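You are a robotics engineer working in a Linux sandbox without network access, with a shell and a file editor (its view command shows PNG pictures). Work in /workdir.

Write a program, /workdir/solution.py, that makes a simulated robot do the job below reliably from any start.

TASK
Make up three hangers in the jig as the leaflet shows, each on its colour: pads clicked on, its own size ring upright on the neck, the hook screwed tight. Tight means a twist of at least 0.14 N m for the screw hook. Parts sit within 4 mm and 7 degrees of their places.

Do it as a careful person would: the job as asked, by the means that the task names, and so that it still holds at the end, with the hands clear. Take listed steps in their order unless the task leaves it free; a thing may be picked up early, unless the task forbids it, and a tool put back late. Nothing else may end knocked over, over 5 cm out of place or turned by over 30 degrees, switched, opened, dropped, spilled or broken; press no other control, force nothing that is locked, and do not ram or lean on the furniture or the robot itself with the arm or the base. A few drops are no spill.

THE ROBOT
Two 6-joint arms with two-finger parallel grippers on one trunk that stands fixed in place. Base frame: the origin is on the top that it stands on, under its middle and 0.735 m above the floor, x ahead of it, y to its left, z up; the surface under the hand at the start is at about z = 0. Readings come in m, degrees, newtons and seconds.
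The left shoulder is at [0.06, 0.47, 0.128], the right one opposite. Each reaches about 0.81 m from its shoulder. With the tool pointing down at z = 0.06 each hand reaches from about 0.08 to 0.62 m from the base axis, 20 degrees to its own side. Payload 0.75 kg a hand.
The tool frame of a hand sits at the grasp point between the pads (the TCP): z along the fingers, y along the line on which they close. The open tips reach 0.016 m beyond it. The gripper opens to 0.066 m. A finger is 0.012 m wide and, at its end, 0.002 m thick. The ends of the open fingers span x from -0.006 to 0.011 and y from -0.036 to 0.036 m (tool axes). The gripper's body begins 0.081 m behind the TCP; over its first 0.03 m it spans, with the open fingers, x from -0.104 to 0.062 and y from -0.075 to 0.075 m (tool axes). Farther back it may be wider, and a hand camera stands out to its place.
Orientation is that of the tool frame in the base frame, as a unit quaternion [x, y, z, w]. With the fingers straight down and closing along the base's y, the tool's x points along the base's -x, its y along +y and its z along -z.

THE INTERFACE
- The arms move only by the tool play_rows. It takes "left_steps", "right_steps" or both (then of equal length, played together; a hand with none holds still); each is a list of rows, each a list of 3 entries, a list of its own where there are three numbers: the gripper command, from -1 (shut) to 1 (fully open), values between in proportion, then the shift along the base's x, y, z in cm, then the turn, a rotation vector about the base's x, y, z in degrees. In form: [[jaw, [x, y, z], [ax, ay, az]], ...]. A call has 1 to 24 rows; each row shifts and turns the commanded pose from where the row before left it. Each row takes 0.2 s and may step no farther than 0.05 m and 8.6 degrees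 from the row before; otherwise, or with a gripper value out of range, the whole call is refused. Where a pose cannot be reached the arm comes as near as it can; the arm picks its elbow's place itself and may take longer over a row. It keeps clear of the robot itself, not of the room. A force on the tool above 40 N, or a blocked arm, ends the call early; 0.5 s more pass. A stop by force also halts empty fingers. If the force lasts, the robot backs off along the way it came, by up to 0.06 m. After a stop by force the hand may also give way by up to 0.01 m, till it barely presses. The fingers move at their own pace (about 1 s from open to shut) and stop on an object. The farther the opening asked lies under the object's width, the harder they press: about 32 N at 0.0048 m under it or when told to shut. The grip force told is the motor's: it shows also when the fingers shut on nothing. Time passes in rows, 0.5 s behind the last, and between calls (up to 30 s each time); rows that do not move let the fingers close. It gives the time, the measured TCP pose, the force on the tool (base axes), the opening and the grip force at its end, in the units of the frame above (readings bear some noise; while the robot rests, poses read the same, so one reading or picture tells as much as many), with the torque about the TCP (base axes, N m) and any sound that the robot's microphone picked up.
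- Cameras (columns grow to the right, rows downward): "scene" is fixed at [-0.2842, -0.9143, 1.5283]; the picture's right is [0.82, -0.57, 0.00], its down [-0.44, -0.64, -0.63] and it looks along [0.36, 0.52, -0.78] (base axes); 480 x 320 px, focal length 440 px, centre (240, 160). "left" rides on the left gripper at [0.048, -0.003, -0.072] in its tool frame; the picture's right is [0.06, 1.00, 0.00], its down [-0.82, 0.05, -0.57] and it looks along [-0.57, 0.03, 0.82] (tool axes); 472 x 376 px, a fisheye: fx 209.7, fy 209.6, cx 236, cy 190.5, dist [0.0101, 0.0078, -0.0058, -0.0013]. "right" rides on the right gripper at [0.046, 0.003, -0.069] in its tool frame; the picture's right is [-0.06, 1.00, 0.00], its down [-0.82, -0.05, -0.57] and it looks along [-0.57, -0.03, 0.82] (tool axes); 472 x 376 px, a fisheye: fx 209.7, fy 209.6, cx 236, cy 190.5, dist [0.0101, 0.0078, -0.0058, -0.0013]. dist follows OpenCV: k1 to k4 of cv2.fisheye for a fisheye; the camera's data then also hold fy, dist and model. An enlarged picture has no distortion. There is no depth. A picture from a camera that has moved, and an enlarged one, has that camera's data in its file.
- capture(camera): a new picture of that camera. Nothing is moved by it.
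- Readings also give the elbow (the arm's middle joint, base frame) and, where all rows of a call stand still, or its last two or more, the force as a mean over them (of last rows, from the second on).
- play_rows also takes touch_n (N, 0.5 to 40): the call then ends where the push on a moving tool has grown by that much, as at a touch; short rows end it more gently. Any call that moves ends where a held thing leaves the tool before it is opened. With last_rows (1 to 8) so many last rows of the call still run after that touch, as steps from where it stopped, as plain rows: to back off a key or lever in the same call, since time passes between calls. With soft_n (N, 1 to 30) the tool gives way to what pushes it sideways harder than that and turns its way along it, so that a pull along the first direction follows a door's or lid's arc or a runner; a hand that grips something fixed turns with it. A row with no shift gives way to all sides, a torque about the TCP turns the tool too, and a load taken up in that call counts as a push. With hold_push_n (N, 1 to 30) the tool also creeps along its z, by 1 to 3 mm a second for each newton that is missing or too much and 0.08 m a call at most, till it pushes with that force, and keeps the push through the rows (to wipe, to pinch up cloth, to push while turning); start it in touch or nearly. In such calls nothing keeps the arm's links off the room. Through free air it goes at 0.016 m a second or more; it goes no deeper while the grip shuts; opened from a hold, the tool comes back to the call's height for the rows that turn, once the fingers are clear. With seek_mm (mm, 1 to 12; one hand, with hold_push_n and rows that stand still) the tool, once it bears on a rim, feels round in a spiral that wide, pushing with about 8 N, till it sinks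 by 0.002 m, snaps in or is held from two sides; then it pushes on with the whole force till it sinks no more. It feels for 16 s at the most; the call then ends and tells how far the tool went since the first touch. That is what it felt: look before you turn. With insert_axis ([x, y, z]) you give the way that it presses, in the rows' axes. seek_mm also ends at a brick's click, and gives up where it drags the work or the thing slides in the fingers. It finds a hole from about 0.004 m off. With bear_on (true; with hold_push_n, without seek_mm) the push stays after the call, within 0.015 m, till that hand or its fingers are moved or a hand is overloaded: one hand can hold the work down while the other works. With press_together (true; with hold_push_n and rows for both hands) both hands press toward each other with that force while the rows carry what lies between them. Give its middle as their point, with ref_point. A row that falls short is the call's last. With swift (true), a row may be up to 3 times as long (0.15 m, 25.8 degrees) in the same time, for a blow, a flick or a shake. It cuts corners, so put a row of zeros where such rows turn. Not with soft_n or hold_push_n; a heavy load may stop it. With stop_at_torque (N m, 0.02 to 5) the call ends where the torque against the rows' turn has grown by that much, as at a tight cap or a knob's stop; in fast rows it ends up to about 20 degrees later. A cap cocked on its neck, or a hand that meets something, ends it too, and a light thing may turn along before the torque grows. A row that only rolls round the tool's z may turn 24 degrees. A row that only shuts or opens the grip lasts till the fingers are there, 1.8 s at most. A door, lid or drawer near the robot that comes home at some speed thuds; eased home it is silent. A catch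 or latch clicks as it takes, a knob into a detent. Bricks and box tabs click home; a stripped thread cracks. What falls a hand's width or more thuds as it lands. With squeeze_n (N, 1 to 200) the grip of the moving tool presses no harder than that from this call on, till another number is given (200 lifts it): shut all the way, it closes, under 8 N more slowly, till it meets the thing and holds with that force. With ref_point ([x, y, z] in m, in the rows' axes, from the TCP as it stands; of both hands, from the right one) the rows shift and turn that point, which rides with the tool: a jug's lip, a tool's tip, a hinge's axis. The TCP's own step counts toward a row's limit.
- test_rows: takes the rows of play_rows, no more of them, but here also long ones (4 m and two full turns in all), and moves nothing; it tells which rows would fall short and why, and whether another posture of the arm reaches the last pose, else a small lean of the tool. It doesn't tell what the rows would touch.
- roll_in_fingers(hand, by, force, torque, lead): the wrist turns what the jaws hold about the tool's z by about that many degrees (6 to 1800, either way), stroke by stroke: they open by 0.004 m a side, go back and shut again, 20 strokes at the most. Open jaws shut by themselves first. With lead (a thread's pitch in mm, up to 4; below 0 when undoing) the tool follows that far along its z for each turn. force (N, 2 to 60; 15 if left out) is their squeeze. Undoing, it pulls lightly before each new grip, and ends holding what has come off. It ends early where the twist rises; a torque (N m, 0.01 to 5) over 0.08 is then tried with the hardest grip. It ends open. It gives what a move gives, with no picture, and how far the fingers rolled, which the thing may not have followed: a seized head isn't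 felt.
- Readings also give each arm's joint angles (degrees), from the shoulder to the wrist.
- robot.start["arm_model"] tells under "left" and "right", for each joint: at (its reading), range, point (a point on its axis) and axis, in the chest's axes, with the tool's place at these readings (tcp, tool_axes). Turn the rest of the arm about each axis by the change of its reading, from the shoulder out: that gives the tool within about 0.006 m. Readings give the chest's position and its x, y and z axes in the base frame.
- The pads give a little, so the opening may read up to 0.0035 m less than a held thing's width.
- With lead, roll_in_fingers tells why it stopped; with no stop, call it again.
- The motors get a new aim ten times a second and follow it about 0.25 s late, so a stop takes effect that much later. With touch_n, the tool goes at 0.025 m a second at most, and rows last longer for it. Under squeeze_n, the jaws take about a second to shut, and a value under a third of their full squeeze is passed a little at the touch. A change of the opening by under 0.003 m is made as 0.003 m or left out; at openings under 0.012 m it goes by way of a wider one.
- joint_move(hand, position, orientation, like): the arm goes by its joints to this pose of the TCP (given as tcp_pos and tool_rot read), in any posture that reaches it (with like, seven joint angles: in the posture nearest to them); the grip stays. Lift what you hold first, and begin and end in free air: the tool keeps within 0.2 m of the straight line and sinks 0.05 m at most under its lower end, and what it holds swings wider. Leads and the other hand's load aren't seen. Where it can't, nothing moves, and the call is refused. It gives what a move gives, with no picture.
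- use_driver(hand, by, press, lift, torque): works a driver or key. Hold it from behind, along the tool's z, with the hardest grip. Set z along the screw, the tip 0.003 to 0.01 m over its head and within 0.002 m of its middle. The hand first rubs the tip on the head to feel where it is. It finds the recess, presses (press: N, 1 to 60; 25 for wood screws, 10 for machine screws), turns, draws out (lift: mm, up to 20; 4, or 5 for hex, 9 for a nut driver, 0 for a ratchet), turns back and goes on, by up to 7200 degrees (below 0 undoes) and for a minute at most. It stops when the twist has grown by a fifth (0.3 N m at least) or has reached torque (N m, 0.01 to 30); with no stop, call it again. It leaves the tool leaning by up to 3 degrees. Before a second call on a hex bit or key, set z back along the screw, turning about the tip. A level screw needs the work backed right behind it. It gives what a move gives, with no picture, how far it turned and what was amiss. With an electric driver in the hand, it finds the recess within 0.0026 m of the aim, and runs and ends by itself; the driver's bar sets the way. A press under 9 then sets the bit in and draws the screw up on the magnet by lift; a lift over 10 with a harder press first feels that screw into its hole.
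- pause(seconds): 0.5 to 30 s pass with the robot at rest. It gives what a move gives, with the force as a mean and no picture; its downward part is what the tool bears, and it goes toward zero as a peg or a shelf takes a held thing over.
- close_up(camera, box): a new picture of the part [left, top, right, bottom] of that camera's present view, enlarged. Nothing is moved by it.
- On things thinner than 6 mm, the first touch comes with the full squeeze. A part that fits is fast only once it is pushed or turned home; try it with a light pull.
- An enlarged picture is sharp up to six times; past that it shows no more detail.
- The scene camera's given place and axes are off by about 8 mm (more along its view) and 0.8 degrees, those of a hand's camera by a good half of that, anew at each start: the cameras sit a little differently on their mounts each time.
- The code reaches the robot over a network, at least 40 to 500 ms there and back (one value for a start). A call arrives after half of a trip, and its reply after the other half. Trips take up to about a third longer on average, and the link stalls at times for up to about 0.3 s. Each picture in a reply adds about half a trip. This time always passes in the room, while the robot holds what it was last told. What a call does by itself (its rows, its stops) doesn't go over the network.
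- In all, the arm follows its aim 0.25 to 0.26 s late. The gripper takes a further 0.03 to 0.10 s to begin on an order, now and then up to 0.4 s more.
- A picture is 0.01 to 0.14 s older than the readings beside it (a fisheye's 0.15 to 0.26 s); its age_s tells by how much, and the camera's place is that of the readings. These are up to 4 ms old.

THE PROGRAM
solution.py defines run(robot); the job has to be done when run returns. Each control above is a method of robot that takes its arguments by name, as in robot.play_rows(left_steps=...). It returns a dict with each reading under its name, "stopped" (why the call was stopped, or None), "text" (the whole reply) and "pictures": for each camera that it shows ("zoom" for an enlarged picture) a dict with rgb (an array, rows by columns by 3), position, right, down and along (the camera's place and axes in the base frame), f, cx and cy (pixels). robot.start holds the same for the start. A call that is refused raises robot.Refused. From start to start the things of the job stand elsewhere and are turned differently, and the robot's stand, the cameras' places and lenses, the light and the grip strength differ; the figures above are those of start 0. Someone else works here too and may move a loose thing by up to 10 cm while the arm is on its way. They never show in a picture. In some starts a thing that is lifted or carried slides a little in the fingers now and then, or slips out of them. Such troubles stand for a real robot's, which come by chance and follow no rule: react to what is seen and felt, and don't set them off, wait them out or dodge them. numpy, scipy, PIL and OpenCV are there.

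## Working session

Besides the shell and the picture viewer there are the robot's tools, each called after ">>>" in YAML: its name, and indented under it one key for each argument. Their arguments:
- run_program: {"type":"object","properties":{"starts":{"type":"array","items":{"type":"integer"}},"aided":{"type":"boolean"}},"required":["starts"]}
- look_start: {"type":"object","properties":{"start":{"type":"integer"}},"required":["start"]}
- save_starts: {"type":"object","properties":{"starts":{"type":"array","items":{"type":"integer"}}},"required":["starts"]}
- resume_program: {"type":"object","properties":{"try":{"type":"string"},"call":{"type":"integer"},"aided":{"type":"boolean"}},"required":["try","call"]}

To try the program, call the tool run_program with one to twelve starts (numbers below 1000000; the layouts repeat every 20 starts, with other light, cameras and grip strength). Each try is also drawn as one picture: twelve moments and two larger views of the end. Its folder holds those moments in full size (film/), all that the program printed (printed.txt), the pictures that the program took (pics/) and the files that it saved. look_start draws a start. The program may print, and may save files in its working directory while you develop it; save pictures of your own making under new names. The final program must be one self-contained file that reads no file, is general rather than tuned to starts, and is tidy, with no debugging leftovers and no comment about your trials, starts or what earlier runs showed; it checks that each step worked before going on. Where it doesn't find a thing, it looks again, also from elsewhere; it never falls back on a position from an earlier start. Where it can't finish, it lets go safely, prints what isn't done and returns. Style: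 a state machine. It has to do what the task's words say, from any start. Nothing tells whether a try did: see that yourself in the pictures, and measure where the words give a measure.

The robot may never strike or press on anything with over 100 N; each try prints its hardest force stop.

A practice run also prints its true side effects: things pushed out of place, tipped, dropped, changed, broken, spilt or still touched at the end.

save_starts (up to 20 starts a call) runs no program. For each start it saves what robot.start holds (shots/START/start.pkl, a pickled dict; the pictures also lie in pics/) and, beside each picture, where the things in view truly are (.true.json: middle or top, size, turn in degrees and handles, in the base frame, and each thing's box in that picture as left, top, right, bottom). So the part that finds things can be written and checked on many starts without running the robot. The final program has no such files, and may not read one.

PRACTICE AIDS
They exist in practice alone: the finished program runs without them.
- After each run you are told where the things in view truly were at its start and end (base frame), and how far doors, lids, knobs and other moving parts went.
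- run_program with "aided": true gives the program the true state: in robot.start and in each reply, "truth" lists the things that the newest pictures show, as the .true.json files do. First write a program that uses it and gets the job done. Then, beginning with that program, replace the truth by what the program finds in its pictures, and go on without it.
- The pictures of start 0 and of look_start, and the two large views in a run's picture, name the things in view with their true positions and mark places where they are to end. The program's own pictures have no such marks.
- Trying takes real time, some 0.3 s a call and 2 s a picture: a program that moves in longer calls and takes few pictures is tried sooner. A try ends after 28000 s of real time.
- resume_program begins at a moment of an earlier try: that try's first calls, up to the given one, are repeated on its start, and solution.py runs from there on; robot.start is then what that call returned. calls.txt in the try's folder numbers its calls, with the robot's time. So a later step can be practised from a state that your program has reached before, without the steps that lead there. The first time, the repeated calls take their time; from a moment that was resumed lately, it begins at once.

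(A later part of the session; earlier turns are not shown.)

>>> run_program:
  starts: [129,110,112,116,122,124,125,128,132,84,98,75]
  aided: true

```text
start 129: the program ran to its end; ended at 3032 s after 2092 calls; force stops 0; side effects: none; picture: runs/094_start129/film.png
truly, at the start (base frame, m): yellow hanger middle [0.47, 0.4, 0.051], turned 177.0 degrees; yellow size ring middle [0.547, -0.246, 0.013], turned 8.0 degrees; red hanger middle [0.421, 0.513, 0.051], turned 22.0 degrees; red size ring middle [0.218, -0.182, 0.019], turned -38.0 degrees; blue hanger middle [0.37, 0.305, 0.055], turned 0.0 degrees; blue size ring middle [0.427, -0.171, 0.019], turned 149.0 degrees; screw hook middle [0.554, -0.336, 0.011], turned -147.0 degrees; shoulder pad middle [0.293, -0.158, 0.022], turned 145.0 degrees; shoulder pad middle [0.513, -0.173, 0.022], turned -37.0 degrees; screw hook middle [0.523, -0.036, 0.018], turned 86.0 degrees; shoulder pad middle [0.381, -0.274, 0.022], turned -142.0 degrees; shoulder pad middle [0.251, -0.355, 0.011], turned -7.0 degrees; screw hook middle [0.469, -0.333, 0.014], turned 65.0 degrees; shoulder pad middle [0.313, -0.343, 0.017], turned 74.0 degrees; shoulder pad middle [0.314, -0.237, 0.022], turned 25.0 degrees; hanger jig middle [0.37, 0.09, 0.027], turned -90.0 degrees
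truly, at the end (base frame, m): yellow hanger middle [0.291, 0.091, 0.075], turned 90.0 degrees; yellow size ring middle [0.29, 0.091, 0.111], turned 76.0 degrees; red hanger middle [0.421, 0.091, 0.046], turned -89.0 degrees; red size ring middle [0.457, 0.092, 0.043], turned 91.0 degrees; blue hanger middle [0.451, 0.09, 0.075], turned 90.0 degrees; blue size ring middle [0.451, 0.09, 0.111], turned -128.0 degrees; screw hook middle [0.291, 0.091, 0.15], turned 90.0 degrees; shoulder pad middle [0.451, 0.204, 0.059], turned 90.0 degrees; shoulder pad middle [0.406, -0.023, 0.048], turned 91.0 degrees; screw hook middle [0.523, -0.036, 0.017], turned 85.0 degrees; shoulder pad middle [0.403, 0.205, 0.048], turned 91.0 degrees; shoulder pad middle [0.29, -0.023, 0.059], turned -90.0 degrees; screw hook middle [0.451, 0.09, 0.15], turned 90.0 degrees; shoulder pad middle [0.451, -0.024, 0.059], turned -90.0 degrees; shoulder pad middle [0.291, 0.205, 0.059], turned -90.0 degrees; yellow rain smock middle [0.401, -0.585, 0.034], its own corners (two of the hem, then the upper outer ends) [[0.368, -0.594, 0.006], [0.352, -0.61, 0.007], [0.397, -0.695, 0.005], [0.321, -0.495, 0.005]], the middle of its top edge [0.539, -0.62, 0.005], 25% lying open

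start 110: the program ran to its end; ended at 1607 s after 1060 calls; force stops 0; side effects: none; picture: runs/094_start110/film.png
truly, at the start (base frame, m): yellow hanger middle [0.351, 0.39, 0.055], turned 178.0 degrees; yellow size ring middle [0.496, -0.308, 0.019], turned -71.0 degrees; red hanger middle [0.356, 0.515, 0.051], turned 156.0 degrees; red size ring middle [0.313, -0.221, 0.019], turned 145.0 degrees; blue hanger middle [0.37, 0.305, 0.055], turned 0.0 degrees; blue size ring middle [0.362, -0.252, 0.019], turned 89.0 degrees; screw hook middle [0.193, -0.22, 0.013], turned -118.0 degrees; shoulder pad middle [0.221, -0.347, 0.017], turned -24.0 degrees; shoulder pad middle [0.21, 0.055, 0.022], turned 8.0 degrees; screw hook middle [0.352, -0.335, 0.013], turned 6.0 degrees; shoulder pad middle [0.521, 0.006, 0.022], turned -71.0 degrees; shoulder pad middle [0.209, -0.038, 0.022], turned -144.0 degrees; screw hook middle [0.296, -0.128, 0.018], turned -51.0 degrees; shoulder pad middle [0.468, -0.103, 0.022], turned -163.0 degrees; shoulder pad middle [0.241, -0.143, 0.022], turned -87.0 degrees; hanger jig middle [0.37, 0.09, 0.027], turned -90.0 degrees
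truly, at the end (base frame, m): yellow hanger middle [0.291, 0.09, 0.075], turned 90.0 degrees; yellow size ring middle [0.29, 0.09, 0.111], turned 60.0 degrees; red hanger middle [0.371, 0.09, 0.075], turned -90.0 degrees; red size ring middle [0.37, 0.09, 0.111], turned -135.0 degrees; blue hanger middle [0.451, 0.09, 0.075], turned 90.0 degrees; blue size ring middle [0.451, 0.089, 0.111], turned -169.0 degrees; screw hook middle [0.291, 0.09, 0.15], turned 92.0 degrees; shoulder pad middle [0.29, -0.024, 0.059], turned 90.0 degrees; shoulder pad middle [0.451, 0.204, 0.059], turned 90.0 degrees; screw hook middle [0.371, 0.09, 0.15], turned 91.0 degrees; shoulder pad middle [0.291, 0.204, 0.059], turned 90.0 degrees; shoulder pad middle [0.371, 0.204, 0.059], turned 90.0 degrees; screw hook middle [0.451, 0.09, 0.15], turned 90.0 degrees; shoulder pad middle [0.371, -0.024, 0.059], turned -90.0 degrees; shoulder pad middle [0.45, -0.024, 0.059], turned 90.0 degrees; yellow rain smock middle [0.401, -0.585, 0.034], its own corners (two of the hem, then the upper outer ends) [[0.368, -0.594, 0.006], [0.352, -0.61, 0.007], [0.397, -0.695, 0.005], [0.321, -0.495, 0.005]], the middle of its top edge [0.539, -0.62, 0.005], 25% lying open

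start 112: the program ran to its end; ended at 2383 s after 1423 calls; force stops 0; side effects: none; picture: runs/094_start112/film.png
truly, at the start (base frame, m): yellow hanger middle [0.37, 0.367, 0.055], turned 0.0 degrees; yellow size ring middle [0.215, -0.06, 0.019], turned -102.0 degrees; red hanger middle [0.377, 0.515, 0.051], turned 125.0 degrees; red size ring middle [0.412, -0.171, 0.019], turned 107.0 degrees; blue hanger middle [0.37, 0.305, 0.055], turned 0.0 degrees; blue size ring middle [0.404, -0.323, 0.019], turned 169.0 degrees; screw hook middle [0.205, -0.152, 0.016], turned -167.0 degrees; shoulder pad middle [0.27, -0.13, 0.022], turned 102.0 degrees; shoulder pad middle [0.323, -0.215, 0.022], turned 98.0 degrees; screw hook middle [0.345, -0.296, 0.018], turned -53.0 degrees; shoulder pad middle [0.428, -0.229, 0.022], turned -142.0 degrees; shoulder pad middle [0.188, 0.022, 0.017], turned -110.0 degrees; screw hook middle [0.547, -0.267, 0.012], turned -67.0 degrees; shoulder pad middle [0.227, -0.294, 0.022], turned -178.0 degrees; shoulder pad middle [0.477, -0.343, 0.017], turned 22.0 degrees; hanger jig middle [0.37, 0.09, 0.027], turned -90.0 degrees
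truly, at the end (base frame, m): yellow hanger middle [0.291, 0.089, 0.075], turned -90.0 degrees; yellow size ring middle [0.29, 0.09, 0.111], turned -45.0 degrees; red hanger middle [0.371, 0.09, 0.075], turned -90.0 degrees; red size ring middle [0.372, 0.09, 0.111], turned -144.0 degrees; blue hanger middle [0.451, 0.09, 0.075], turned 90.0 degrees; blue size ring middle [0.451, 0.09, 0.111], turned -73.0 degrees; screw hook middle [0.451, 0.09, 0.15], turned 91.0 degrees; shoulder pad middle [0.371, 0.204, 0.059], turned 90.0 degrees; shoulder pad middle [0.451, -0.024, 0.059], turned -90.0 degrees; screw hook middle [0.291, 0.089, 0.15], turned 89.0 degrees; shoulder pad middle [0.292, 0.203, 0.059], turned 90.0 degrees; shoulder pad middle [0.451, 0.204, 0.059], turned -90.0 degrees; screw hook middle [0.371, 0.09, 0.15], turned 87.0 degrees; shoulder pad middle [0.371, -0.024, 0.059], turned 90.0 degrees; shoulder pad middle [0.291, -0.025, 0.059], turned -90.0 degrees; yellow rain smock middle [0.401, -0.585, 0.034], its own corners (two of the hem, then the upper outer ends) [[0.368, -0.594, 0.006], [0.352, -0.61, 0.007], [0.397, -0.695, 0.005], [0.321, -0.494, 0.005]], the middle of its top edge [0.539, -0.62, 0.005], 25% lying open

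start 116: the program ran to its end; ended at 1740 s after 1241 calls; force stops 0; side effects: none; picture: runs/094_start116/film.png
truly, at the start (base frame, m): yellow hanger middle [0.441, 0.26, 0.055], turned 180.0 degrees; yellow size ring middle [0.391, -0.386, 0.019], turned -37.0 degrees; red hanger middle [0.336, 0.354, 0.055], turned 178.0 degrees; red size ring middle [0.225, -0.186, 0.019], turned 55.0 degrees; blue hanger middle [0.37, 0.205, 0.055], turned 0.0 degrees; blue size ring middle [0.546, -0.44, 0.008], turned -26.0 degrees; screw hook middle [0.517, -0.16, 0.016], turned 110.0 degrees; shoulder pad middle [0.196, -0.133, 0.019], turned -166.0 degrees; shoulder pad middle [0.259, -0.31, 0.022], turned -72.0 degrees; screw hook middle [0.522, -0.279, 0.016], turned 149.0 degrees; shoulder pad middle [0.425, -0.279, 0.022], turned 101.0 degrees; shoulder pad middle [0.193, -0.251, 0.017], turned -67.0 degrees; screw hook middle [0.322, -0.205, 0.018], turned 53.0 degrees; shoulder pad middle [0.215, -0.444, 0.017], turned -93.0 degrees; shoulder pad middle [0.292, -0.438, 0.019], turned -128.0 degrees; hanger jig middle [0.37, -0.01, 0.027], turned -90.0 degrees
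truly, at the end (base frame, m): yellow hanger middle [0.372, -0.199, 0.053], turned 32.0 degrees; yellow size ring middle [0.395, -0.231, 0.038], turned 32.0 degrees; red hanger middle [0.376, -0.009, 0.075], turned -90.0 degrees; red size ring middle [0.382, -0.009, 0.11], turned -38.0 degrees; blue hanger middle [0.451, -0.008, 0.075], turned -90.0 degrees; blue size ring middle [0.45, -0.009, 0.111], turned 61.0 degrees; screw hook middle [0.387, -0.009, 0.15], turned 95.0 degrees; shoulder pad middle [0.374, 0.105, 0.059], turned 90.0 degrees; shoulder pad middle [0.45, -0.122, 0.059], turned 90.0 degrees; screw hook middle [0.417, -0.26, 0.026], turned 36.0 degrees; shoulder pad middle [0.451, 0.106, 0.059], turned 90.0 degrees; shoulder pad middle [0.374, -0.123, 0.059], turned 90.0 degrees; screw hook middle [0.451, -0.009, 0.15], turned 90.0 degrees; shoulder pad middle [0.268, -0.245, 0.03], turned 32.0 degrees; shoulder pad middle [0.456, -0.129, 0.087], turned 32.0 degrees; hanger jig middle [0.371, -0.009, 0.027], turned -90.0 degrees

start 122: the program ran to its end; ended at 1993 s after 1121 calls; force stops 0; side effects: none; picture: runs/094_start122/film.png
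truly, at the start (base frame, m): yellow hanger middle [0.37, 0.367, 0.055], turned 0.0 degrees; yellow size ring middle [0.267, -0.168, 0.019], turned -102.0 degrees; red hanger middle [0.364, 0.46, 0.055], turned -177.0 degrees; red size ring middle [0.194, -0.227, 0.013], turned 153.0 degrees; blue hanger middle [0.37, 0.305, 0.055], turned 0.0 degrees; blue size ring middle [0.363, -0.121, 0.019], turned 115.0 degrees; screw hook middle [0.496, -0.225, 0.018], turned -93.0 degrees; shoulder pad middle [0.308, -0.296, 0.022], turned 175.0 degrees; shoulder pad middle [0.522, 0.089, 0.022], turned -103.0 degrees; screw hook middle [0.421, -0.267, 0.018], turned -179.0 degrees; shoulder pad middle [0.196, -0.054, 0.019], turned -149.0 degrees; shoulder pad middle [0.299, -0.109, 0.022], turned 51.0 degrees; screw hook middle [0.478, -0.331, 0.012], turned -155.0 degrees; shoulder pad middle [0.216, -0.285, 0.022], turned 107.0 degrees; shoulder pad middle [0.196, -0.164, 0.017], turned 80.0 degrees; hanger jig middle [0.37, 0.09, 0.027], turned -90.0 degrees
truly, at the end (base frame, m): yellow hanger middle [0.291, 0.09, 0.075], turned -90.0 degrees; yellow size ring middle [0.29, 0.089, 0.111], turned -180.0 degrees; red hanger middle [0.371, 0.091, 0.075], turned -90.0 degrees; red size ring middle [0.372, 0.091, 0.111], turned -4.0 degrees; blue hanger middle [0.451, 0.092, 0.075], turned 90.0 degrees; blue size ring middle [0.452, 0.092, 0.111], turned 75.0 degrees; screw hook middle [0.371, 0.091, 0.15], turned 88.0 degrees; shoulder pad middle [0.451, -0.022, 0.059], turned 90.0 degrees; shoulder pad middle [0.452, 0.206, 0.059], turned 90.0 degrees; screw hook middle [0.291, 0.09, 0.15], turned 92.0 degrees; shoulder pad middle [0.372, 0.205, 0.059], turned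 -90.0 degrees; shoulder pad middle [0.371, -0.023, 0.059], turned 90.0 degrees; screw hook middle [0.451, 0.092, 0.15], turned 90.0 degrees; shoulder pad middle [0.291, -0.024, 0.059], turned -90.0 degrees; shoulder pad middle [0.292, 0.204, 0.059], turned 90.0 degrees; yellow rain smock middle [0.401, -0.585, 0.034], its own corners (two of the hem, then the upper outer ends) [[0.368, -0.594, 0.006], [0.352, -0.61, 0.007], [0.397, -0.695, 0.005], [0.321, -0.495, 0.005]], the middle of its top edge [0.539, -0.62, 0.005], 25% lying open

start 124: the program ran to its end; ended at 1968 s after 1103 calls; force stops 0; side effects: none; picture: runs/094_start124/film.png
truly, at the start (base frame, m): yellow hanger middle [0.37, 0.367, 0.055], turned 0.0 degrees; yellow size ring middle [0.187, -0.194, 0.013], turned 91.0 degrees; red hanger middle [0.328, 0.509, 0.051], turned -149.0 degrees; red size ring middle [0.548, -0.216, 0.008], turned 162.0 degrees; blue hanger middle [0.37, 0.305, 0.055], turned 0.0 degrees; blue size ring middle [0.321, -0.246, 0.019], turned 100.0 degrees; screw hook middle [0.201, -0.045, 0.012], turned 163.0 degrees; shoulder pad middle [0.447, -0.131, 0.022], turned -53.0 degrees; shoulder pad middle [0.361, -0.136, 0.022], turned -19.0 degrees; screw hook middle [0.506, -0.334, 0.014], turned -57.0 degrees; shoulder pad middle [0.393, -0.319, 0.022], turned -51.0 degrees; shoulder pad middle [0.274, -0.12, 0.022], turned -94.0 degrees; screw hook middle [0.427, -0.247, 0.018], turned 169.0 degrees; shoulder pad middle [0.241, -0.286, 0.022], turned 73.0 degrees; shoulder pad middle [0.318, -0.339, 0.017], turned 30.0 degrees; hanger jig middle [0.37, 0.09, 0.027], turned -90.0 degrees
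truly, at the end (base frame, m): yellow hanger middle [0.291, 0.091, 0.075], turned -90.0 degrees; yellow size ring middle [0.292, 0.091, 0.111], turned -86.0 degrees; red hanger middle [0.371, 0.09, 0.075], turned -90.0 degrees; red size ring middle [0.371, 0.089, 0.111], turned -142.0 degrees; blue hanger middle [0.451, 0.09, 0.075], turned 90.0 degrees; blue size ring middle [0.451, 0.089, 0.111], turned 25.0 degrees; screw hook middle [0.291, 0.091, 0.15], turned 93.0 degrees; shoulder pad middle [0.371, -0.024, 0.059], turned 89.0 degrees; shoulder pad middle [0.372, 0.204, 0.059], turned 90.0 degrees; screw hook middle [0.371, 0.09, 0.15], turned 91.0 degrees; shoulder pad middle [0.292, 0.205, 0.059], turned 90.0 degrees; shoulder pad middle [0.452, 0.204, 0.059], turned -90.0 degrees; screw hook middle [0.451, 0.09, 0.15], turned 89.0 degrees; shoulder pad middle [0.451, -0.024, 0.059], turned -90.0 degrees; shoulder pad middle [0.291, -0.023, 0.059], turned -91.0 degrees; yellow rain smock middle [0.401, -0.585, 0.034], its own corners (two of the hem, then the upper outer ends) [[0.368, -0.594, 0.006], [0.352, -0.61, 0.007], [0.397, -0.695, 0.005], [0.321, -0.495, 0.005]], the middle of its top edge [0.539, -0.62, 0.005], 25% lying open

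start 125: the program ran to its end; ended at 1828 s after 1177 calls; force stops 0; side effects: none; picture: runs/094_start125/film.png
truly, at the start (base frame, m): yellow hanger middle [0.37, 0.317, 0.055], turned 0.0 degrees; yellow size ring middle [0.244, -0.389, 0.014], turned -123.0 degrees; red hanger middle [0.455, 0.374, 0.054], turned 1.0 degrees; red size ring middle [0.311, -0.339, 0.019], turned 151.0 degrees; blue hanger middle [0.37, 0.255, 0.055], turned 0.0 degrees; blue size ring middle [0.351, -0.158, 0.019], turned -140.0 degrees; screw hook middle [0.533, -0.111, 0.012], turned -34.0 degrees; shoulder pad middle [0.263, -0.222, 0.022], turned 71.0 degrees; shoulder pad middle [0.192, -0.205, 0.017], turned -85.0 degrees; screw hook middle [0.52, -0.309, 0.017], turned 31.0 degrees; shoulder pad middle [0.188, -0.347, 0.016], turned 94.0 degrees; shoulder pad middle [0.364, -0.242, 0.022], turned 122.0 degrees; screw hook middle [0.508, -0.369, 0.014], turned 34.0 degrees; shoulder pad middle [0.327, -0.401, 0.016], turned -170.0 degrees; shoulder pad middle [0.438, -0.386, 0.017], turned 13.0 degrees; hanger jig middle [0.37, 0.04, 0.027], turned -90.0 degrees
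truly, at the end (base frame, m): yellow hanger middle [0.291, 0.04, 0.075], turned -90.0 degrees; yellow size ring middle [0.291, 0.04, 0.111], turned 111.0 degrees; red hanger middle [0.371, 0.039, 0.075], turned -90.0 degrees; red size ring middle [0.371, 0.038, 0.111], turned 82.0 degrees; blue hanger middle [0.451, 0.039, 0.075], turned 90.0 degrees; blue size ring middle [0.45, 0.038, 0.111], turned 136.0 degrees; screw hook middle [0.291, 0.04, 0.15], turned 92.0 degrees; shoulder pad middle [0.372, 0.153, 0.059], turned -90.0 degrees; shoulder pad middle [0.291, 0.154, 0.059], turned -90.0 degrees; screw hook middle [0.451, 0.039, 0.15], turned 90.0 degrees; shoulder pad middle [0.37, -0.075, 0.059], turned -90.0 degrees; shoulder pad middle [0.451, 0.153, 0.059], turned 90.0 degrees; screw hook middle [0.371, 0.039, 0.15], turned 91.0 degrees; shoulder pad middle [0.29, -0.074, 0.059], turned 90.0 degrees; shoulder pad middle [0.45, -0.075, 0.059], turned -90.0 degrees; yellow rain smock middle [0.401, -0.635, 0.034], its own corners (two of the hem, then the upper outer ends) [[0.368, -0.644, 0.006], [0.352, -0.66, 0.007], [0.397, -0.745, 0.005], [0.321, -0.545, 0.005]], the middle of its top edge [0.539, -0.67, 0.005], 25% lying open

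start 128: the program ran to its end; ended at 2017 s after 1267 calls; force stops 0; side effects: none; picture: runs/094_start128/film.png
truly, at the start (base frame, m): yellow hanger middle [0.37, 0.367, 0.055], turned 0.0 degrees; yellow size ring middle [0.296, -0.327, 0.019], turned -29.0 degrees; red hanger middle [0.37, 0.429, 0.055], turned 0.0 degrees; red size ring middle [0.201, -0.331, 0.014], turned -39.0 degrees; blue hanger middle [0.37, 0.305, 0.055], turned 0.0 degrees; blue size ring middle [0.543, -0.205, 0.014], turned -63.0 degrees; screw hook middle [0.521, 0.055, 0.013], turned -115.0 degrees; shoulder pad middle [0.215, 0.153, 0.022], turned 79.0 degrees; shoulder pad middle [0.358, -0.345, 0.017], turned -146.0 degrees; screw hook middle [0.373, -0.255, 0.018], turned -117.0 degrees; shoulder pad middle [0.434, -0.344, 0.017], turned 168.0 degrees; shoulder pad middle [0.188, -0.015, 0.017], turned 63.0 degrees; screw hook middle [0.506, -0.288, 0.018], turned -45.0 degrees; shoulder pad middle [0.314, -0.262, 0.022], turned -37.0 degrees; shoulder pad middle [0.196, -0.245, 0.018], turned 171.0 degrees; hanger jig middle [0.37, 0.09, 0.027], turned -90.0 degrees
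truly, at the end (base frame, m): yellow hanger middle [0.291, 0.089, 0.075], turned -90.0 degrees; yellow size ring middle [0.291, 0.089, 0.111], turned -108.0 degrees; red hanger middle [0.371, 0.089, 0.075], turned 90.0 degrees; red size ring middle [0.371, 0.09, 0.111], turned 132.0 degrees; blue hanger middle [0.451, 0.089, 0.075], turned 90.0 degrees; blue size ring middle [0.451, 0.088, 0.111], turned -55.0 degrees; screw hook middle [0.451, 0.089, 0.15], turned 92.0 degrees; shoulder pad middle [0.451, 0.203, 0.059], turned -90.0 degrees; shoulder pad middle [0.371, -0.025, 0.059], turned 90.0 degrees; screw hook middle [0.371, 0.089, 0.15], turned 91.0 degrees; shoulder pad middle [0.291, -0.025, 0.059], turned -90.0 degrees; shoulder pad middle [0.371, 0.203, 0.059], turned 90.0 degrees; screw hook middle [0.291, 0.089, 0.15], turned -29.0 degrees; shoulder pad middle [0.291, 0.203, 0.059], turned -90.0 degrees; shoulder pad middle [0.451, -0.025, 0.059], turned 90.0 degrees; yellow rain smock middle [0.401, -0.585, 0.034], its own corners (two of the hem, then the upper outer ends) [[0.368, -0.594, 0.006], [0.352, -0.61, 0.007], [0.397, -0.695, 0.005], [0.321, -0.495, 0.005]], the middle of its top edge [0.539, -0.62, 0.005], 25% lying open

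start 132: the program ran to its end; ended at 2008 s after 1148 calls; force stops 0; side effects: none; picture: runs/094_start132/film.png
truly, at the start (base frame, m): yellow hanger middle [0.37, 0.367, 0.055], turned 0.0 degrees; yellow size ring middle [0.215, -0.06, 0.019], turned -102.0 degrees; red hanger middle [0.377, 0.515, 0.051], turned 125.0 degrees; red size ring middle [0.412, -0.171, 0.019], turned 107.0 degrees; blue hanger middle [0.37, 0.305, 0.055], turned 0.0 degrees; blue size ring middle [0.404, -0.323, 0.019], turned 169.0 degrees; screw hook middle [0.205, -0.153, 0.016], turned -167.0 degrees; shoulder pad middle [0.27, -0.13, 0.022], turned 102.0 degrees; shoulder pad middle [0.323, -0.215, 0.022], turned 98.0 degrees; screw hook middle [0.345, -0.296, 0.018], turned -53.0 degrees; shoulder pad middle [0.428, -0.229, 0.022], turned -142.0 degrees; shoulder pad middle [0.188, 0.022, 0.017], turned -110.0 degrees; screw hook middle [0.547, -0.267, 0.012], turned -67.0 degrees; shoulder pad middle [0.227, -0.294, 0.022], turned -178.0 degrees; shoulder pad middle [0.477, -0.343, 0.017], turned 22.0 degrees; hanger jig middle [0.37, 0.09, 0.027], turned -90.0 degrees
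truly, at the end (base frame, m): yellow hanger middle [0.291, 0.091, 0.075], turned -90.0 degrees; yellow size ring middle [0.291, 0.091, 0.111], turned -67.0 degrees; red hanger middle [0.371, 0.091, 0.075], turned -90.0 degrees; red size ring middle [0.371, 0.09, 0.111], turned -142.0 degrees; blue hanger middle [0.451, 0.09, 0.075], turned 90.0 degrees; blue size ring middle [0.452, 0.09, 0.111], turned -56.0 degrees; screw hook middle [0.451, 0.09, 0.15], turned 90.0 degrees; shoulder pad middle [0.372, 0.205, 0.059], turned 90.0 degrees; shoulder pad middle [0.451, -0.024, 0.059], turned -90.0 degrees; screw hook middle [0.291, 0.091, 0.15], turned 92.0 degrees; shoulder pad middle [0.292, 0.205, 0.059], turned -90.0 degrees; shoulder pad middle [0.452, 0.204, 0.059], turned -90.0 degrees; screw hook middle [0.371, 0.091, 0.15], turned 93.0 degrees; shoulder pad middle [0.371, -0.023, 0.059], turned 90.0 degrees; shoulder pad middle [0.291, -0.023, 0.059], turned -90.0 degrees; yellow rain smock middle [0.401, -0.585, 0.034], its own corners (two of the hem, then the upper outer ends) [[0.368, -0.594, 0.006], [0.352, -0.61, 0.007], [0.397, -0.695, 0.005], [0.321, -0.495, 0.005]], the middle of its top edge [0.539, -0.62, 0.005], 25% lying open

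start 84: the program ran to its end; ended at 1919 s after 1115 calls; force stops 0; side effects: none; picture: runs/094_start84/film.png
truly, at the start (base frame, m): yellow hanger middle [0.37, 0.367, 0.055], turned 0.0 degrees; yellow size ring middle [0.187, -0.194, 0.013], turned 91.0 degrees; red hanger middle [0.328, 0.509, 0.051], turned -149.0 degrees; red size ring middle [0.548, -0.216, 0.008], turned 162.0 degrees; blue hanger middle [0.37, 0.305, 0.055], turned 0.0 degrees; blue size ring middle [0.321, -0.246, 0.019], turned 100.0 degrees; screw hook middle [0.201, -0.045, 0.012], turned 163.0 degrees; shoulder pad middle [0.447, -0.131, 0.022], turned -52.0 degrees; shoulder pad middle [0.361, -0.136, 0.022], turned -18.0 degrees; screw hook middle [0.507, -0.334, 0.014], turned -57.0 degrees; shoulder pad middle [0.393, -0.319, 0.022], turned -51.0 degrees; shoulder pad middle [0.274, -0.12, 0.022], turned -94.0 degrees; screw hook middle [0.427, -0.247, 0.018], turned 169.0 degrees; shoulder pad middle [0.241, -0.286, 0.022], turned 73.0 degrees; shoulder pad middle [0.318, -0.339, 0.017], turned 30.0 degrees; hanger jig middle [0.37, 0.09, 0.027], turned -90.0 degrees
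truly, at the end (base frame, m): yellow hanger middle [0.291, 0.089, 0.075], turned -90.0 degrees; yellow size ring middle [0.291, 0.088, 0.111], turned -86.0 degrees; red hanger middle [0.371, 0.089, 0.075], turned -90.0 degrees; red size ring middle [0.371, 0.09, 0.111], turned 135.0 degrees; blue hanger middle [0.451, 0.09, 0.075], turned 90.0 degrees; blue size ring middle [0.452, 0.09, 0.111], turned 26.0 degrees; screw hook middle [0.291, 0.089, 0.15], turned 93.0 degrees; shoulder pad middle [0.291, 0.203, 0.059], turned -90.0 degrees; shoulder pad middle [0.371, 0.203, 0.059], turned 90.0 degrees; screw hook middle [0.371, 0.089, 0.15], turned 91.0 degrees; shoulder pad middle [0.291, -0.025, 0.059], turned -90.0 degrees; shoulder pad middle [0.452, 0.204, 0.059], turned -90.0 degrees; screw hook middle [0.451, 0.09, 0.15], turned 90.0 degrees; shoulder pad middle [0.451, -0.024, 0.059], turned -90.0 degrees; shoulder pad middle [0.371, -0.025, 0.059], turned -90.0 degrees; yellow rain smock middle [0.401, -0.585, 0.034], its own corners (two of the hem, then the upper outer ends) [[0.368, -0.594, 0.006], [0.352, -0.61, 0.007], [0.397, -0.695, 0.005], [0.321, -0.494, 0.005]], the middle of its top edge [0.539, -0.62, 0.005], 25% lying open

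start 98: the program ran to its end; ended at 1575 s after 1076 calls; force stops 0; side effects: none; picture: runs/094_start98/film.png
truly, at the start (base frame, m): yellow hanger middle [0.384, 0.415, 0.051], turned 171.0 degrees; yellow size ring middle [0.377, -0.334, 0.019], turned 104.0 degrees; red hanger middle [0.37, 0.329, 0.055], turned 0.0 degrees; red size ring middle [0.378, -0.236, 0.019], turned -94.0 degrees; blue hanger middle [0.35, 0.206, 0.055], turned 168.0 degrees; blue size ring middle [0.192, -0.226, 0.012], turned -26.0 degrees; screw hook middle [0.545, -0.298, 0.012], turned -45.0 degrees; shoulder pad middle [0.209, -0.013, 0.022], turned 130.0 degrees; shoulder pad middle [0.262, -0.445, 0.017], turned 157.0 degrees; screw hook middle [0.508, -0.438, 0.01], turned 122.0 degrees; shoulder pad middle [0.306, -0.367, 0.022], turned 46.0 degrees; shoulder pad middle [0.211, -0.287, 0.022], turned -16.0 degrees; screw hook middle [0.405, -0.432, 0.013], turned -35.0 degrees; shoulder pad middle [0.263, -0.221, 0.022], turned 111.0 degrees; shoulder pad middle [0.199, -0.375, 0.02], turned 23.0 degrees; hanger jig middle [0.37, -0.01, 0.027], turned -90.0 degrees
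truly, at the end (base frame, m): yellow hanger middle [0.29, -0.008, 0.075], turned 90.0 degrees; yellow size ring middle [0.29, -0.009, 0.111], turned -146.0 degrees; red hanger middle [0.371, -0.008, 0.075], turned 90.0 degrees; red size ring middle [0.37, -0.009, 0.111], turned 67.0 degrees; blue hanger middle [0.451, -0.008, 0.075], turned -90.0 degrees; blue size ring middle [0.45, -0.008, 0.111], turned -177.0 degrees; screw hook middle [0.451, -0.009, 0.15], turned 90.0 degrees; shoulder pad middle [0.451, 0.106, 0.059], turned 90.0 degrees; shoulder pad middle [0.29, -0.122, 0.059], turned 90.0 degrees; screw hook middle [0.29, -0.008, 0.15], turned 95.0 degrees; shoulder pad middle [0.45, -0.122, 0.059], turned -90.0 degrees; shoulder pad middle [0.291, 0.106, 0.059], turned -90.0 degrees; screw hook middle [0.371, -0.008, 0.15], turned 95.0 degrees; shoulder pad middle [0.371, 0.106, 0.059], turned -90.0 degrees; shoulder pad middle [0.37, -0.122, 0.059], turned -91.0 degrees; yellow rain smock middle [0.401, -0.685, 0.034], its own corners (two of the hem, then the upper outer ends) [[0.368, -0.694, 0.006], [0.352, -0.71, 0.007], [0.397, -0.795, 0.005], [0.321, -0.594, 0.005]], the middle of its top edge [0.539, -0.72, 0.005], 25% lying open

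start 75: the program ran to its end; ended at 1615 s after 988 calls; force stops 0; side effects: none; picture: runs/094_start75/film.png
truly, at the start (base frame, m): yellow hanger middle [0.37, 0.267, 0.055], turned 0.0 degrees; yellow size ring middle [0.544, -0.257, 0.014], turned -134.0 degrees; red hanger middle [0.37, 0.329, 0.055], turned 0.0 degrees; red size ring middle [0.511, -0.064, 0.019], turned -35.0 degrees; blue hanger middle [0.316, 0.175, 0.055], turned -6.0 degrees; blue size ring middle [0.356, -0.457, 0.008], turned -109.0 degrees; screw hook middle [0.254, -0.324, 0.018], turned -75.0 degrees; shoulder pad middle [0.255, -0.22, 0.022], turned -90.0 degrees; shoulder pad middle [0.211, -0.104, 0.022], turned 104.0 degrees; screw hook middle [0.485, -0.293, 0.056], turned -55.0 degrees; shoulder pad middle [0.195, -0.282, 0.017], turned -123.0 degrees; shoulder pad middle [0.45, -0.374, 0.022], turned 89.0 degrees; screw hook middle [0.323, -0.21, 0.018], turned 146.0 degrees; shoulder pad middle [0.25, -0.417, 0.022], turned 76.0 degrees; shoulder pad middle [0.365, -0.366, 0.022], turned -15.0 degrees; hanger jig middle [0.37, -0.01, 0.027], turned -90.0 degrees
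truly, at the end (base frame, m): yellow hanger middle [0.29, -0.009, 0.075], turned -90.0 degrees; yellow size ring middle [0.29, -0.009, 0.111], turned -1.0 degrees; red hanger middle [0.369, -0.009, 0.075], turned 90.0 degrees; red size ring middle [0.369, -0.009, 0.111], turned -56.0 degrees; blue hanger middle [0.449, -0.009, 0.075], turned -90.0 degrees; blue size ring middle [0.449, -0.009, 0.111], turned 40.0 degrees; screw hook middle [0.29, -0.009, 0.15], turned 91.0 degrees; shoulder pad middle [0.29, 0.105, 0.059], turned 90.0 degrees; shoulder pad middle [0.45, 0.105, 0.059], turned 90.0 degrees; screw hook middle [0.449, -0.009, 0.15], turned -84.0 degrees; shoulder pad middle [0.369, -0.123, 0.059], turned -90.0 degrees; shoulder pad middle [0.289, -0.123, 0.059], turned 89.0 degrees; screw hook middle [0.369, -0.009, 0.15], turned 91.0 degrees; shoulder pad middle [0.449, -0.123, 0.059], turned -90.0 degrees; shoulder pad middle [0.37, 0.105, 0.059], turned -90.0 degrees; yellow rain smock middle [0.401, -0.685, 0.034], its own corners (two of the hem, then the upper outer ends) [[0.368, -0.694, 0.006], [0.352, -0.71, 0.007], [0.397, -0.795, 0.005], [0.321, -0.594, 0.005]], the middle of its top edge [0.539, -0.72, 0.005], 25% lying open
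```

```bash
cd /workdir; for s in 129 110 112 116 122 124 125 128 132 84 98 75; do echo "== $s"; grep -hE "PULL|TROUBLE|END|STOP" runs/094_start$s/trace.txt | cut -c1-170; done
```

```text
== 129
    PULL v162 True rise 3.5 3.5:0.90/147 3.5:0.90/150 blue hanger z79.0 y90.0 t1 | screw hook z160.0 y76.0 t1
    PULL v176 False rise 4.7 1.5:0.44/18 3.4:0.41/17 red hanger z80.0 y-90.0 t1 | screw hook z161.0 y78.0 t1
    PULL v181 False rise 10.6 -4.6:0.78/18 2.7:0.75/28 red hanger z75.0 y-90.0 t7 | screw hook z166.0 y82.0 t9
    PULL v193 False rise 1.7 -0.6:0.50/20 0.0:0.33/18 red hanger z77.0 y-90.0 t1 | screw hook z158.0 y78.0 t1
  TROUBLE the hook of the red hanger is not where it was put
  TROUBLE the red hanger is not in the jig
  TROUBLE there is no way to fetch the red hanger
  TROUBLE there is no way to fetch the red hanger
  TROUBLE there is no way to fetch the red hanger
  TROUBLE there is no clear way
  TROUBLE there is no clear way
    PULL v358 True rise 4.9 5.0:0.96/136 5.0:0.93/136 yellow hanger z80.0 y90.0 t2 | screw hook z161.0 y77.0 t2
END t3032 calls 2092 cpu 192 troubles 7
== 110
    PULL v155 True rise 6.5 -2.7:0.36/33 7.9:0.45/20 red hanger z81.0 y-90.0 t1 | screw hook z162.0 y78.0 t1
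  TROUBLE the hook has tipped too far in the fingers
END t1607 calls 1060 cpu 68 troubles 1
== 112
    PULL v134 False rise 0.8 0.2:0.88/104 0.3:0.90/103 blue hanger z76.0 y90.0 t2 | screw hook z157.0 y78.0 t2
    PULL v140 True rise 5.3 4.7:0.88/115 4.7:0.87/113 blue hanger z81.0 y90.0 t1 | screw hook z162.0 y82.0 t1
    PULL v170 False rise 4.8 -5.8:0.50/38 0.7:0.38/34 yellow hanger z80.0 y-90.0 t3 | screw hook z161.0 y76.0 t3
  TROUBLE the hook has tipped too far in the fingers
  TROUBLE the yellow hanger is not in the jig
  TROUBLE the ring of the yellow hanger is not where it was put
    PULL v269 False rise 6.6 -0.6:0.88/43 0.5:0.78/41 yellow hanger z75.0 y-90.0 t0 | screw hook z165.0 y78.0 t0
    PULL v275 False rise 5.6 0.2:0.80/40 1.6:0.88/40 yellow hanger z75.0 y-90.0 t0 | screw hook z163.0 y79.0 t0
END t2382 calls 1423 cpu 97 troubles 3
== 116
    PULL v137 True rise 3.9 3.7:0.95/133 3.8:0.95/132 blue hanger z79.0 y-90.0 t1 | screw hook z160.0 y76.0 t1
    PULL v161 False rise 3.5 -0.6:0.41/17 4.9:0.00/6 red hanger z78.0 y-90.0 t0 | screw hook z159.0 y78.0 t0
    PULL v182 True rise 2.7 3.0:0.41/17 3.5:0.45/20 red hanger z77.0 y-90.0 t1 | screw hook z158.0 y81.0 t1
  TROUBLE there is no way to fetch the hook of the yellow hanger
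  TROUBLE the hook has tipped too far in the fingers
    PULL v212 False rise 3.1 1.4:0.00/2 3.1:0.00/3 yellow hanger z78.0 y90.0 t1 | screw hook z159.0 y78.0 t1
    PULL v218 False rise 4.4 0.0:0.00/3 4.4:0.00/3 yellow hanger z79.0 y90.0 t1 | screw hook z160.0 y79.0 t1
  TROUBLE the hook has tipped too far in the fingers
  TROUBLE the hook is not in the fingers
  TROUBLE the yellow hanger is not in the jig
  TROUBLE there is no clear way
  TROUBLE there is no clear way
  TROUBLE there is no clear way
  TROUBLE there is no clear way
  TROUBLE there is no clear way
STOP 1241
END t1740 calls 1241 cpu 104 troubles 10
== 122
    PULL v200 True rise 3.7 2.2:0.36/22 3.8:0.33/21 red hanger z79.0 y-90.0 t2 | screw hook z160.0 y78.0 t2
END t1993 calls 1121 cpu 77 troubles 0
== 124
    PULL v175 True rise 3.5 3.1:0.84/123 3.1:0.85/125 blue hanger z79.0 y90.0 t1 | screw hook z159.0 y75.0 t1
    PULL v189 True rise 3.7 1.0:0.33/21 5.5:0.45/20 red hanger z79.0 y-90.0 t1 | screw hook z160.0 y78.0 t1
    PULL v205 True rise 3.5 3.7:0.72/29 6.2:0.76/25 yellow hanger z79.0 y-90.0 t2 | screw hook z160.0 y80.0 t2
END t1968 calls 1103 cpu 70 troubles 0
== 125
  TROUBLE the hanger is not in the fingers
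  TROUBLE the hanger is not in the fingers
  TROUBLE the hook is not in the fingers
    PULL v170 False rise 3.1 0.8:0.50/18 2.9:0.40/15 red hanger z78.0 y-90.0 t1 | screw hook z159.0 y78.0 t1
    PULL v179 True rise 7.5 -0.0:0.29/21 7.5:0.33/18 red hanger z82.0 y-90.0 t1 | screw hook z163.0 y78.0 t1
  TROUBLE the hook is not in the fingers
    PULL v200 True rise 6.5 0.0:0.00/7 6.8:0.71/24 yellow hanger z81.0 y-90.0 t0 | screw hook z162.0 y79.0 t0
END t1828 calls 1177 cpu 80 troubles 4
== 128
  TROUBLE the grip does not suit the goal
    PULL v150 True rise 4.2 3.0:0.67/18 4.6:0.52/21 blue hanger z79.0 y90.0 t1 | screw hook z160.0 y82.0 t1
    PULL v179 True rise 3.1 3.0:0.86/22 3.6:0.95/20 red hanger z78.0 y90.0 t0 | screw hook z159.0 y81.0 t0
  TROUBLE the grip does not suit the goal
  TROUBLE the grip does not suit the goal
  TROUBLE the grip does not suit the goal
  TROUBLE the hook has tipped too far in the fingers
    PULL v254 True rise 5.4 2.9:0.50/34 3.0:0.48/27 yellow hanger z80.0 y-90.0 t1 | screw hook z161.0 y-38.0 t1
END t2017 calls 1267 cpu 85 troubles 5
== 132
    PULL v135 True rise 1.8 1.2:0.89/114 1.2:0.88/114 blue hanger z77.0 y90.0 t2 | screw hook z158.0 y78.0 t2
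    PULL v173 True rise 7.9 -4.3:0.38/32 8.2:0.61/18 red hanger z83.0 y-90.0 t1 | screw hook z164.0 y83.0 t1
    PULL v198 True rise 4.7 -1.5:0.35/20 6.4:0.45/11 yellow hanger z80.0 y-90.0 t3 | screw hook z161.0 y79.0 t3
END t2008 calls 1148 cpu 71 troubles 0
== 84
    PULL v152 True rise 3.5 3.1:0.84/118 3.0:0.85/116 blue hanger z79.0 y90.0 t2 | screw hook z159.0 y77.0 t2
    PULL v166 True rise 4.4 4.9:0.89/19 6.2:0.89/18 red hanger z80.0 y-90.0 t1 | screw hook z160.0 y78.0 t1
    PULL v183 True rise 3.2 3.7:0.67/27 3.4:0.65/31 yellow hanger z78.0 y-90.0 t1 | screw hook z159.0 y80.0 t1
END t1919 calls 1115 cpu 67 troubles 0
== 98
    PULL v142 True rise 3.6 3.7:0.91/123 3.8:0.93/123 blue hanger z79.0 y-90.0 t2 | screw hook z159.0 y77.0 t2
    PULL v171 False rise 4.1 0.1:0.29/17 1.4:0.47/19 red hanger z79.0 y90.0 t0 | screw hook z160.0 y78.0 t0
    PULL v207 True rise 5.4 0.0:0.00/3 4.7:0.40/10 yellow hanger z80.0 y90.0 t1 | screw hook z161.0 y78.0 t1
END t1575 calls 1076 cpu 69 troubles 0
== 75
    PULL v133 True rise 5.7 5.8:0.87/141 5.8:0.89/140 blue hanger z81.0 y-90.0 t0 | screw hook z162.0 y-98.0 t0
    PULL v153 True rise 3.9 3.6:0.50/16 4.5:0.29/17 red hanger z79.0 y90.0 t1 | screw hook z160.0 y78.0 t1
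    PULL v170 True rise 4.4 3.7:0.62/16 4.9:0.63/19 yellow hanger z80.0 y-90.0 t0 | screw hook z161.0 y78.0 t0
END t1615 calls 988 cpu 60 troubles 0
```

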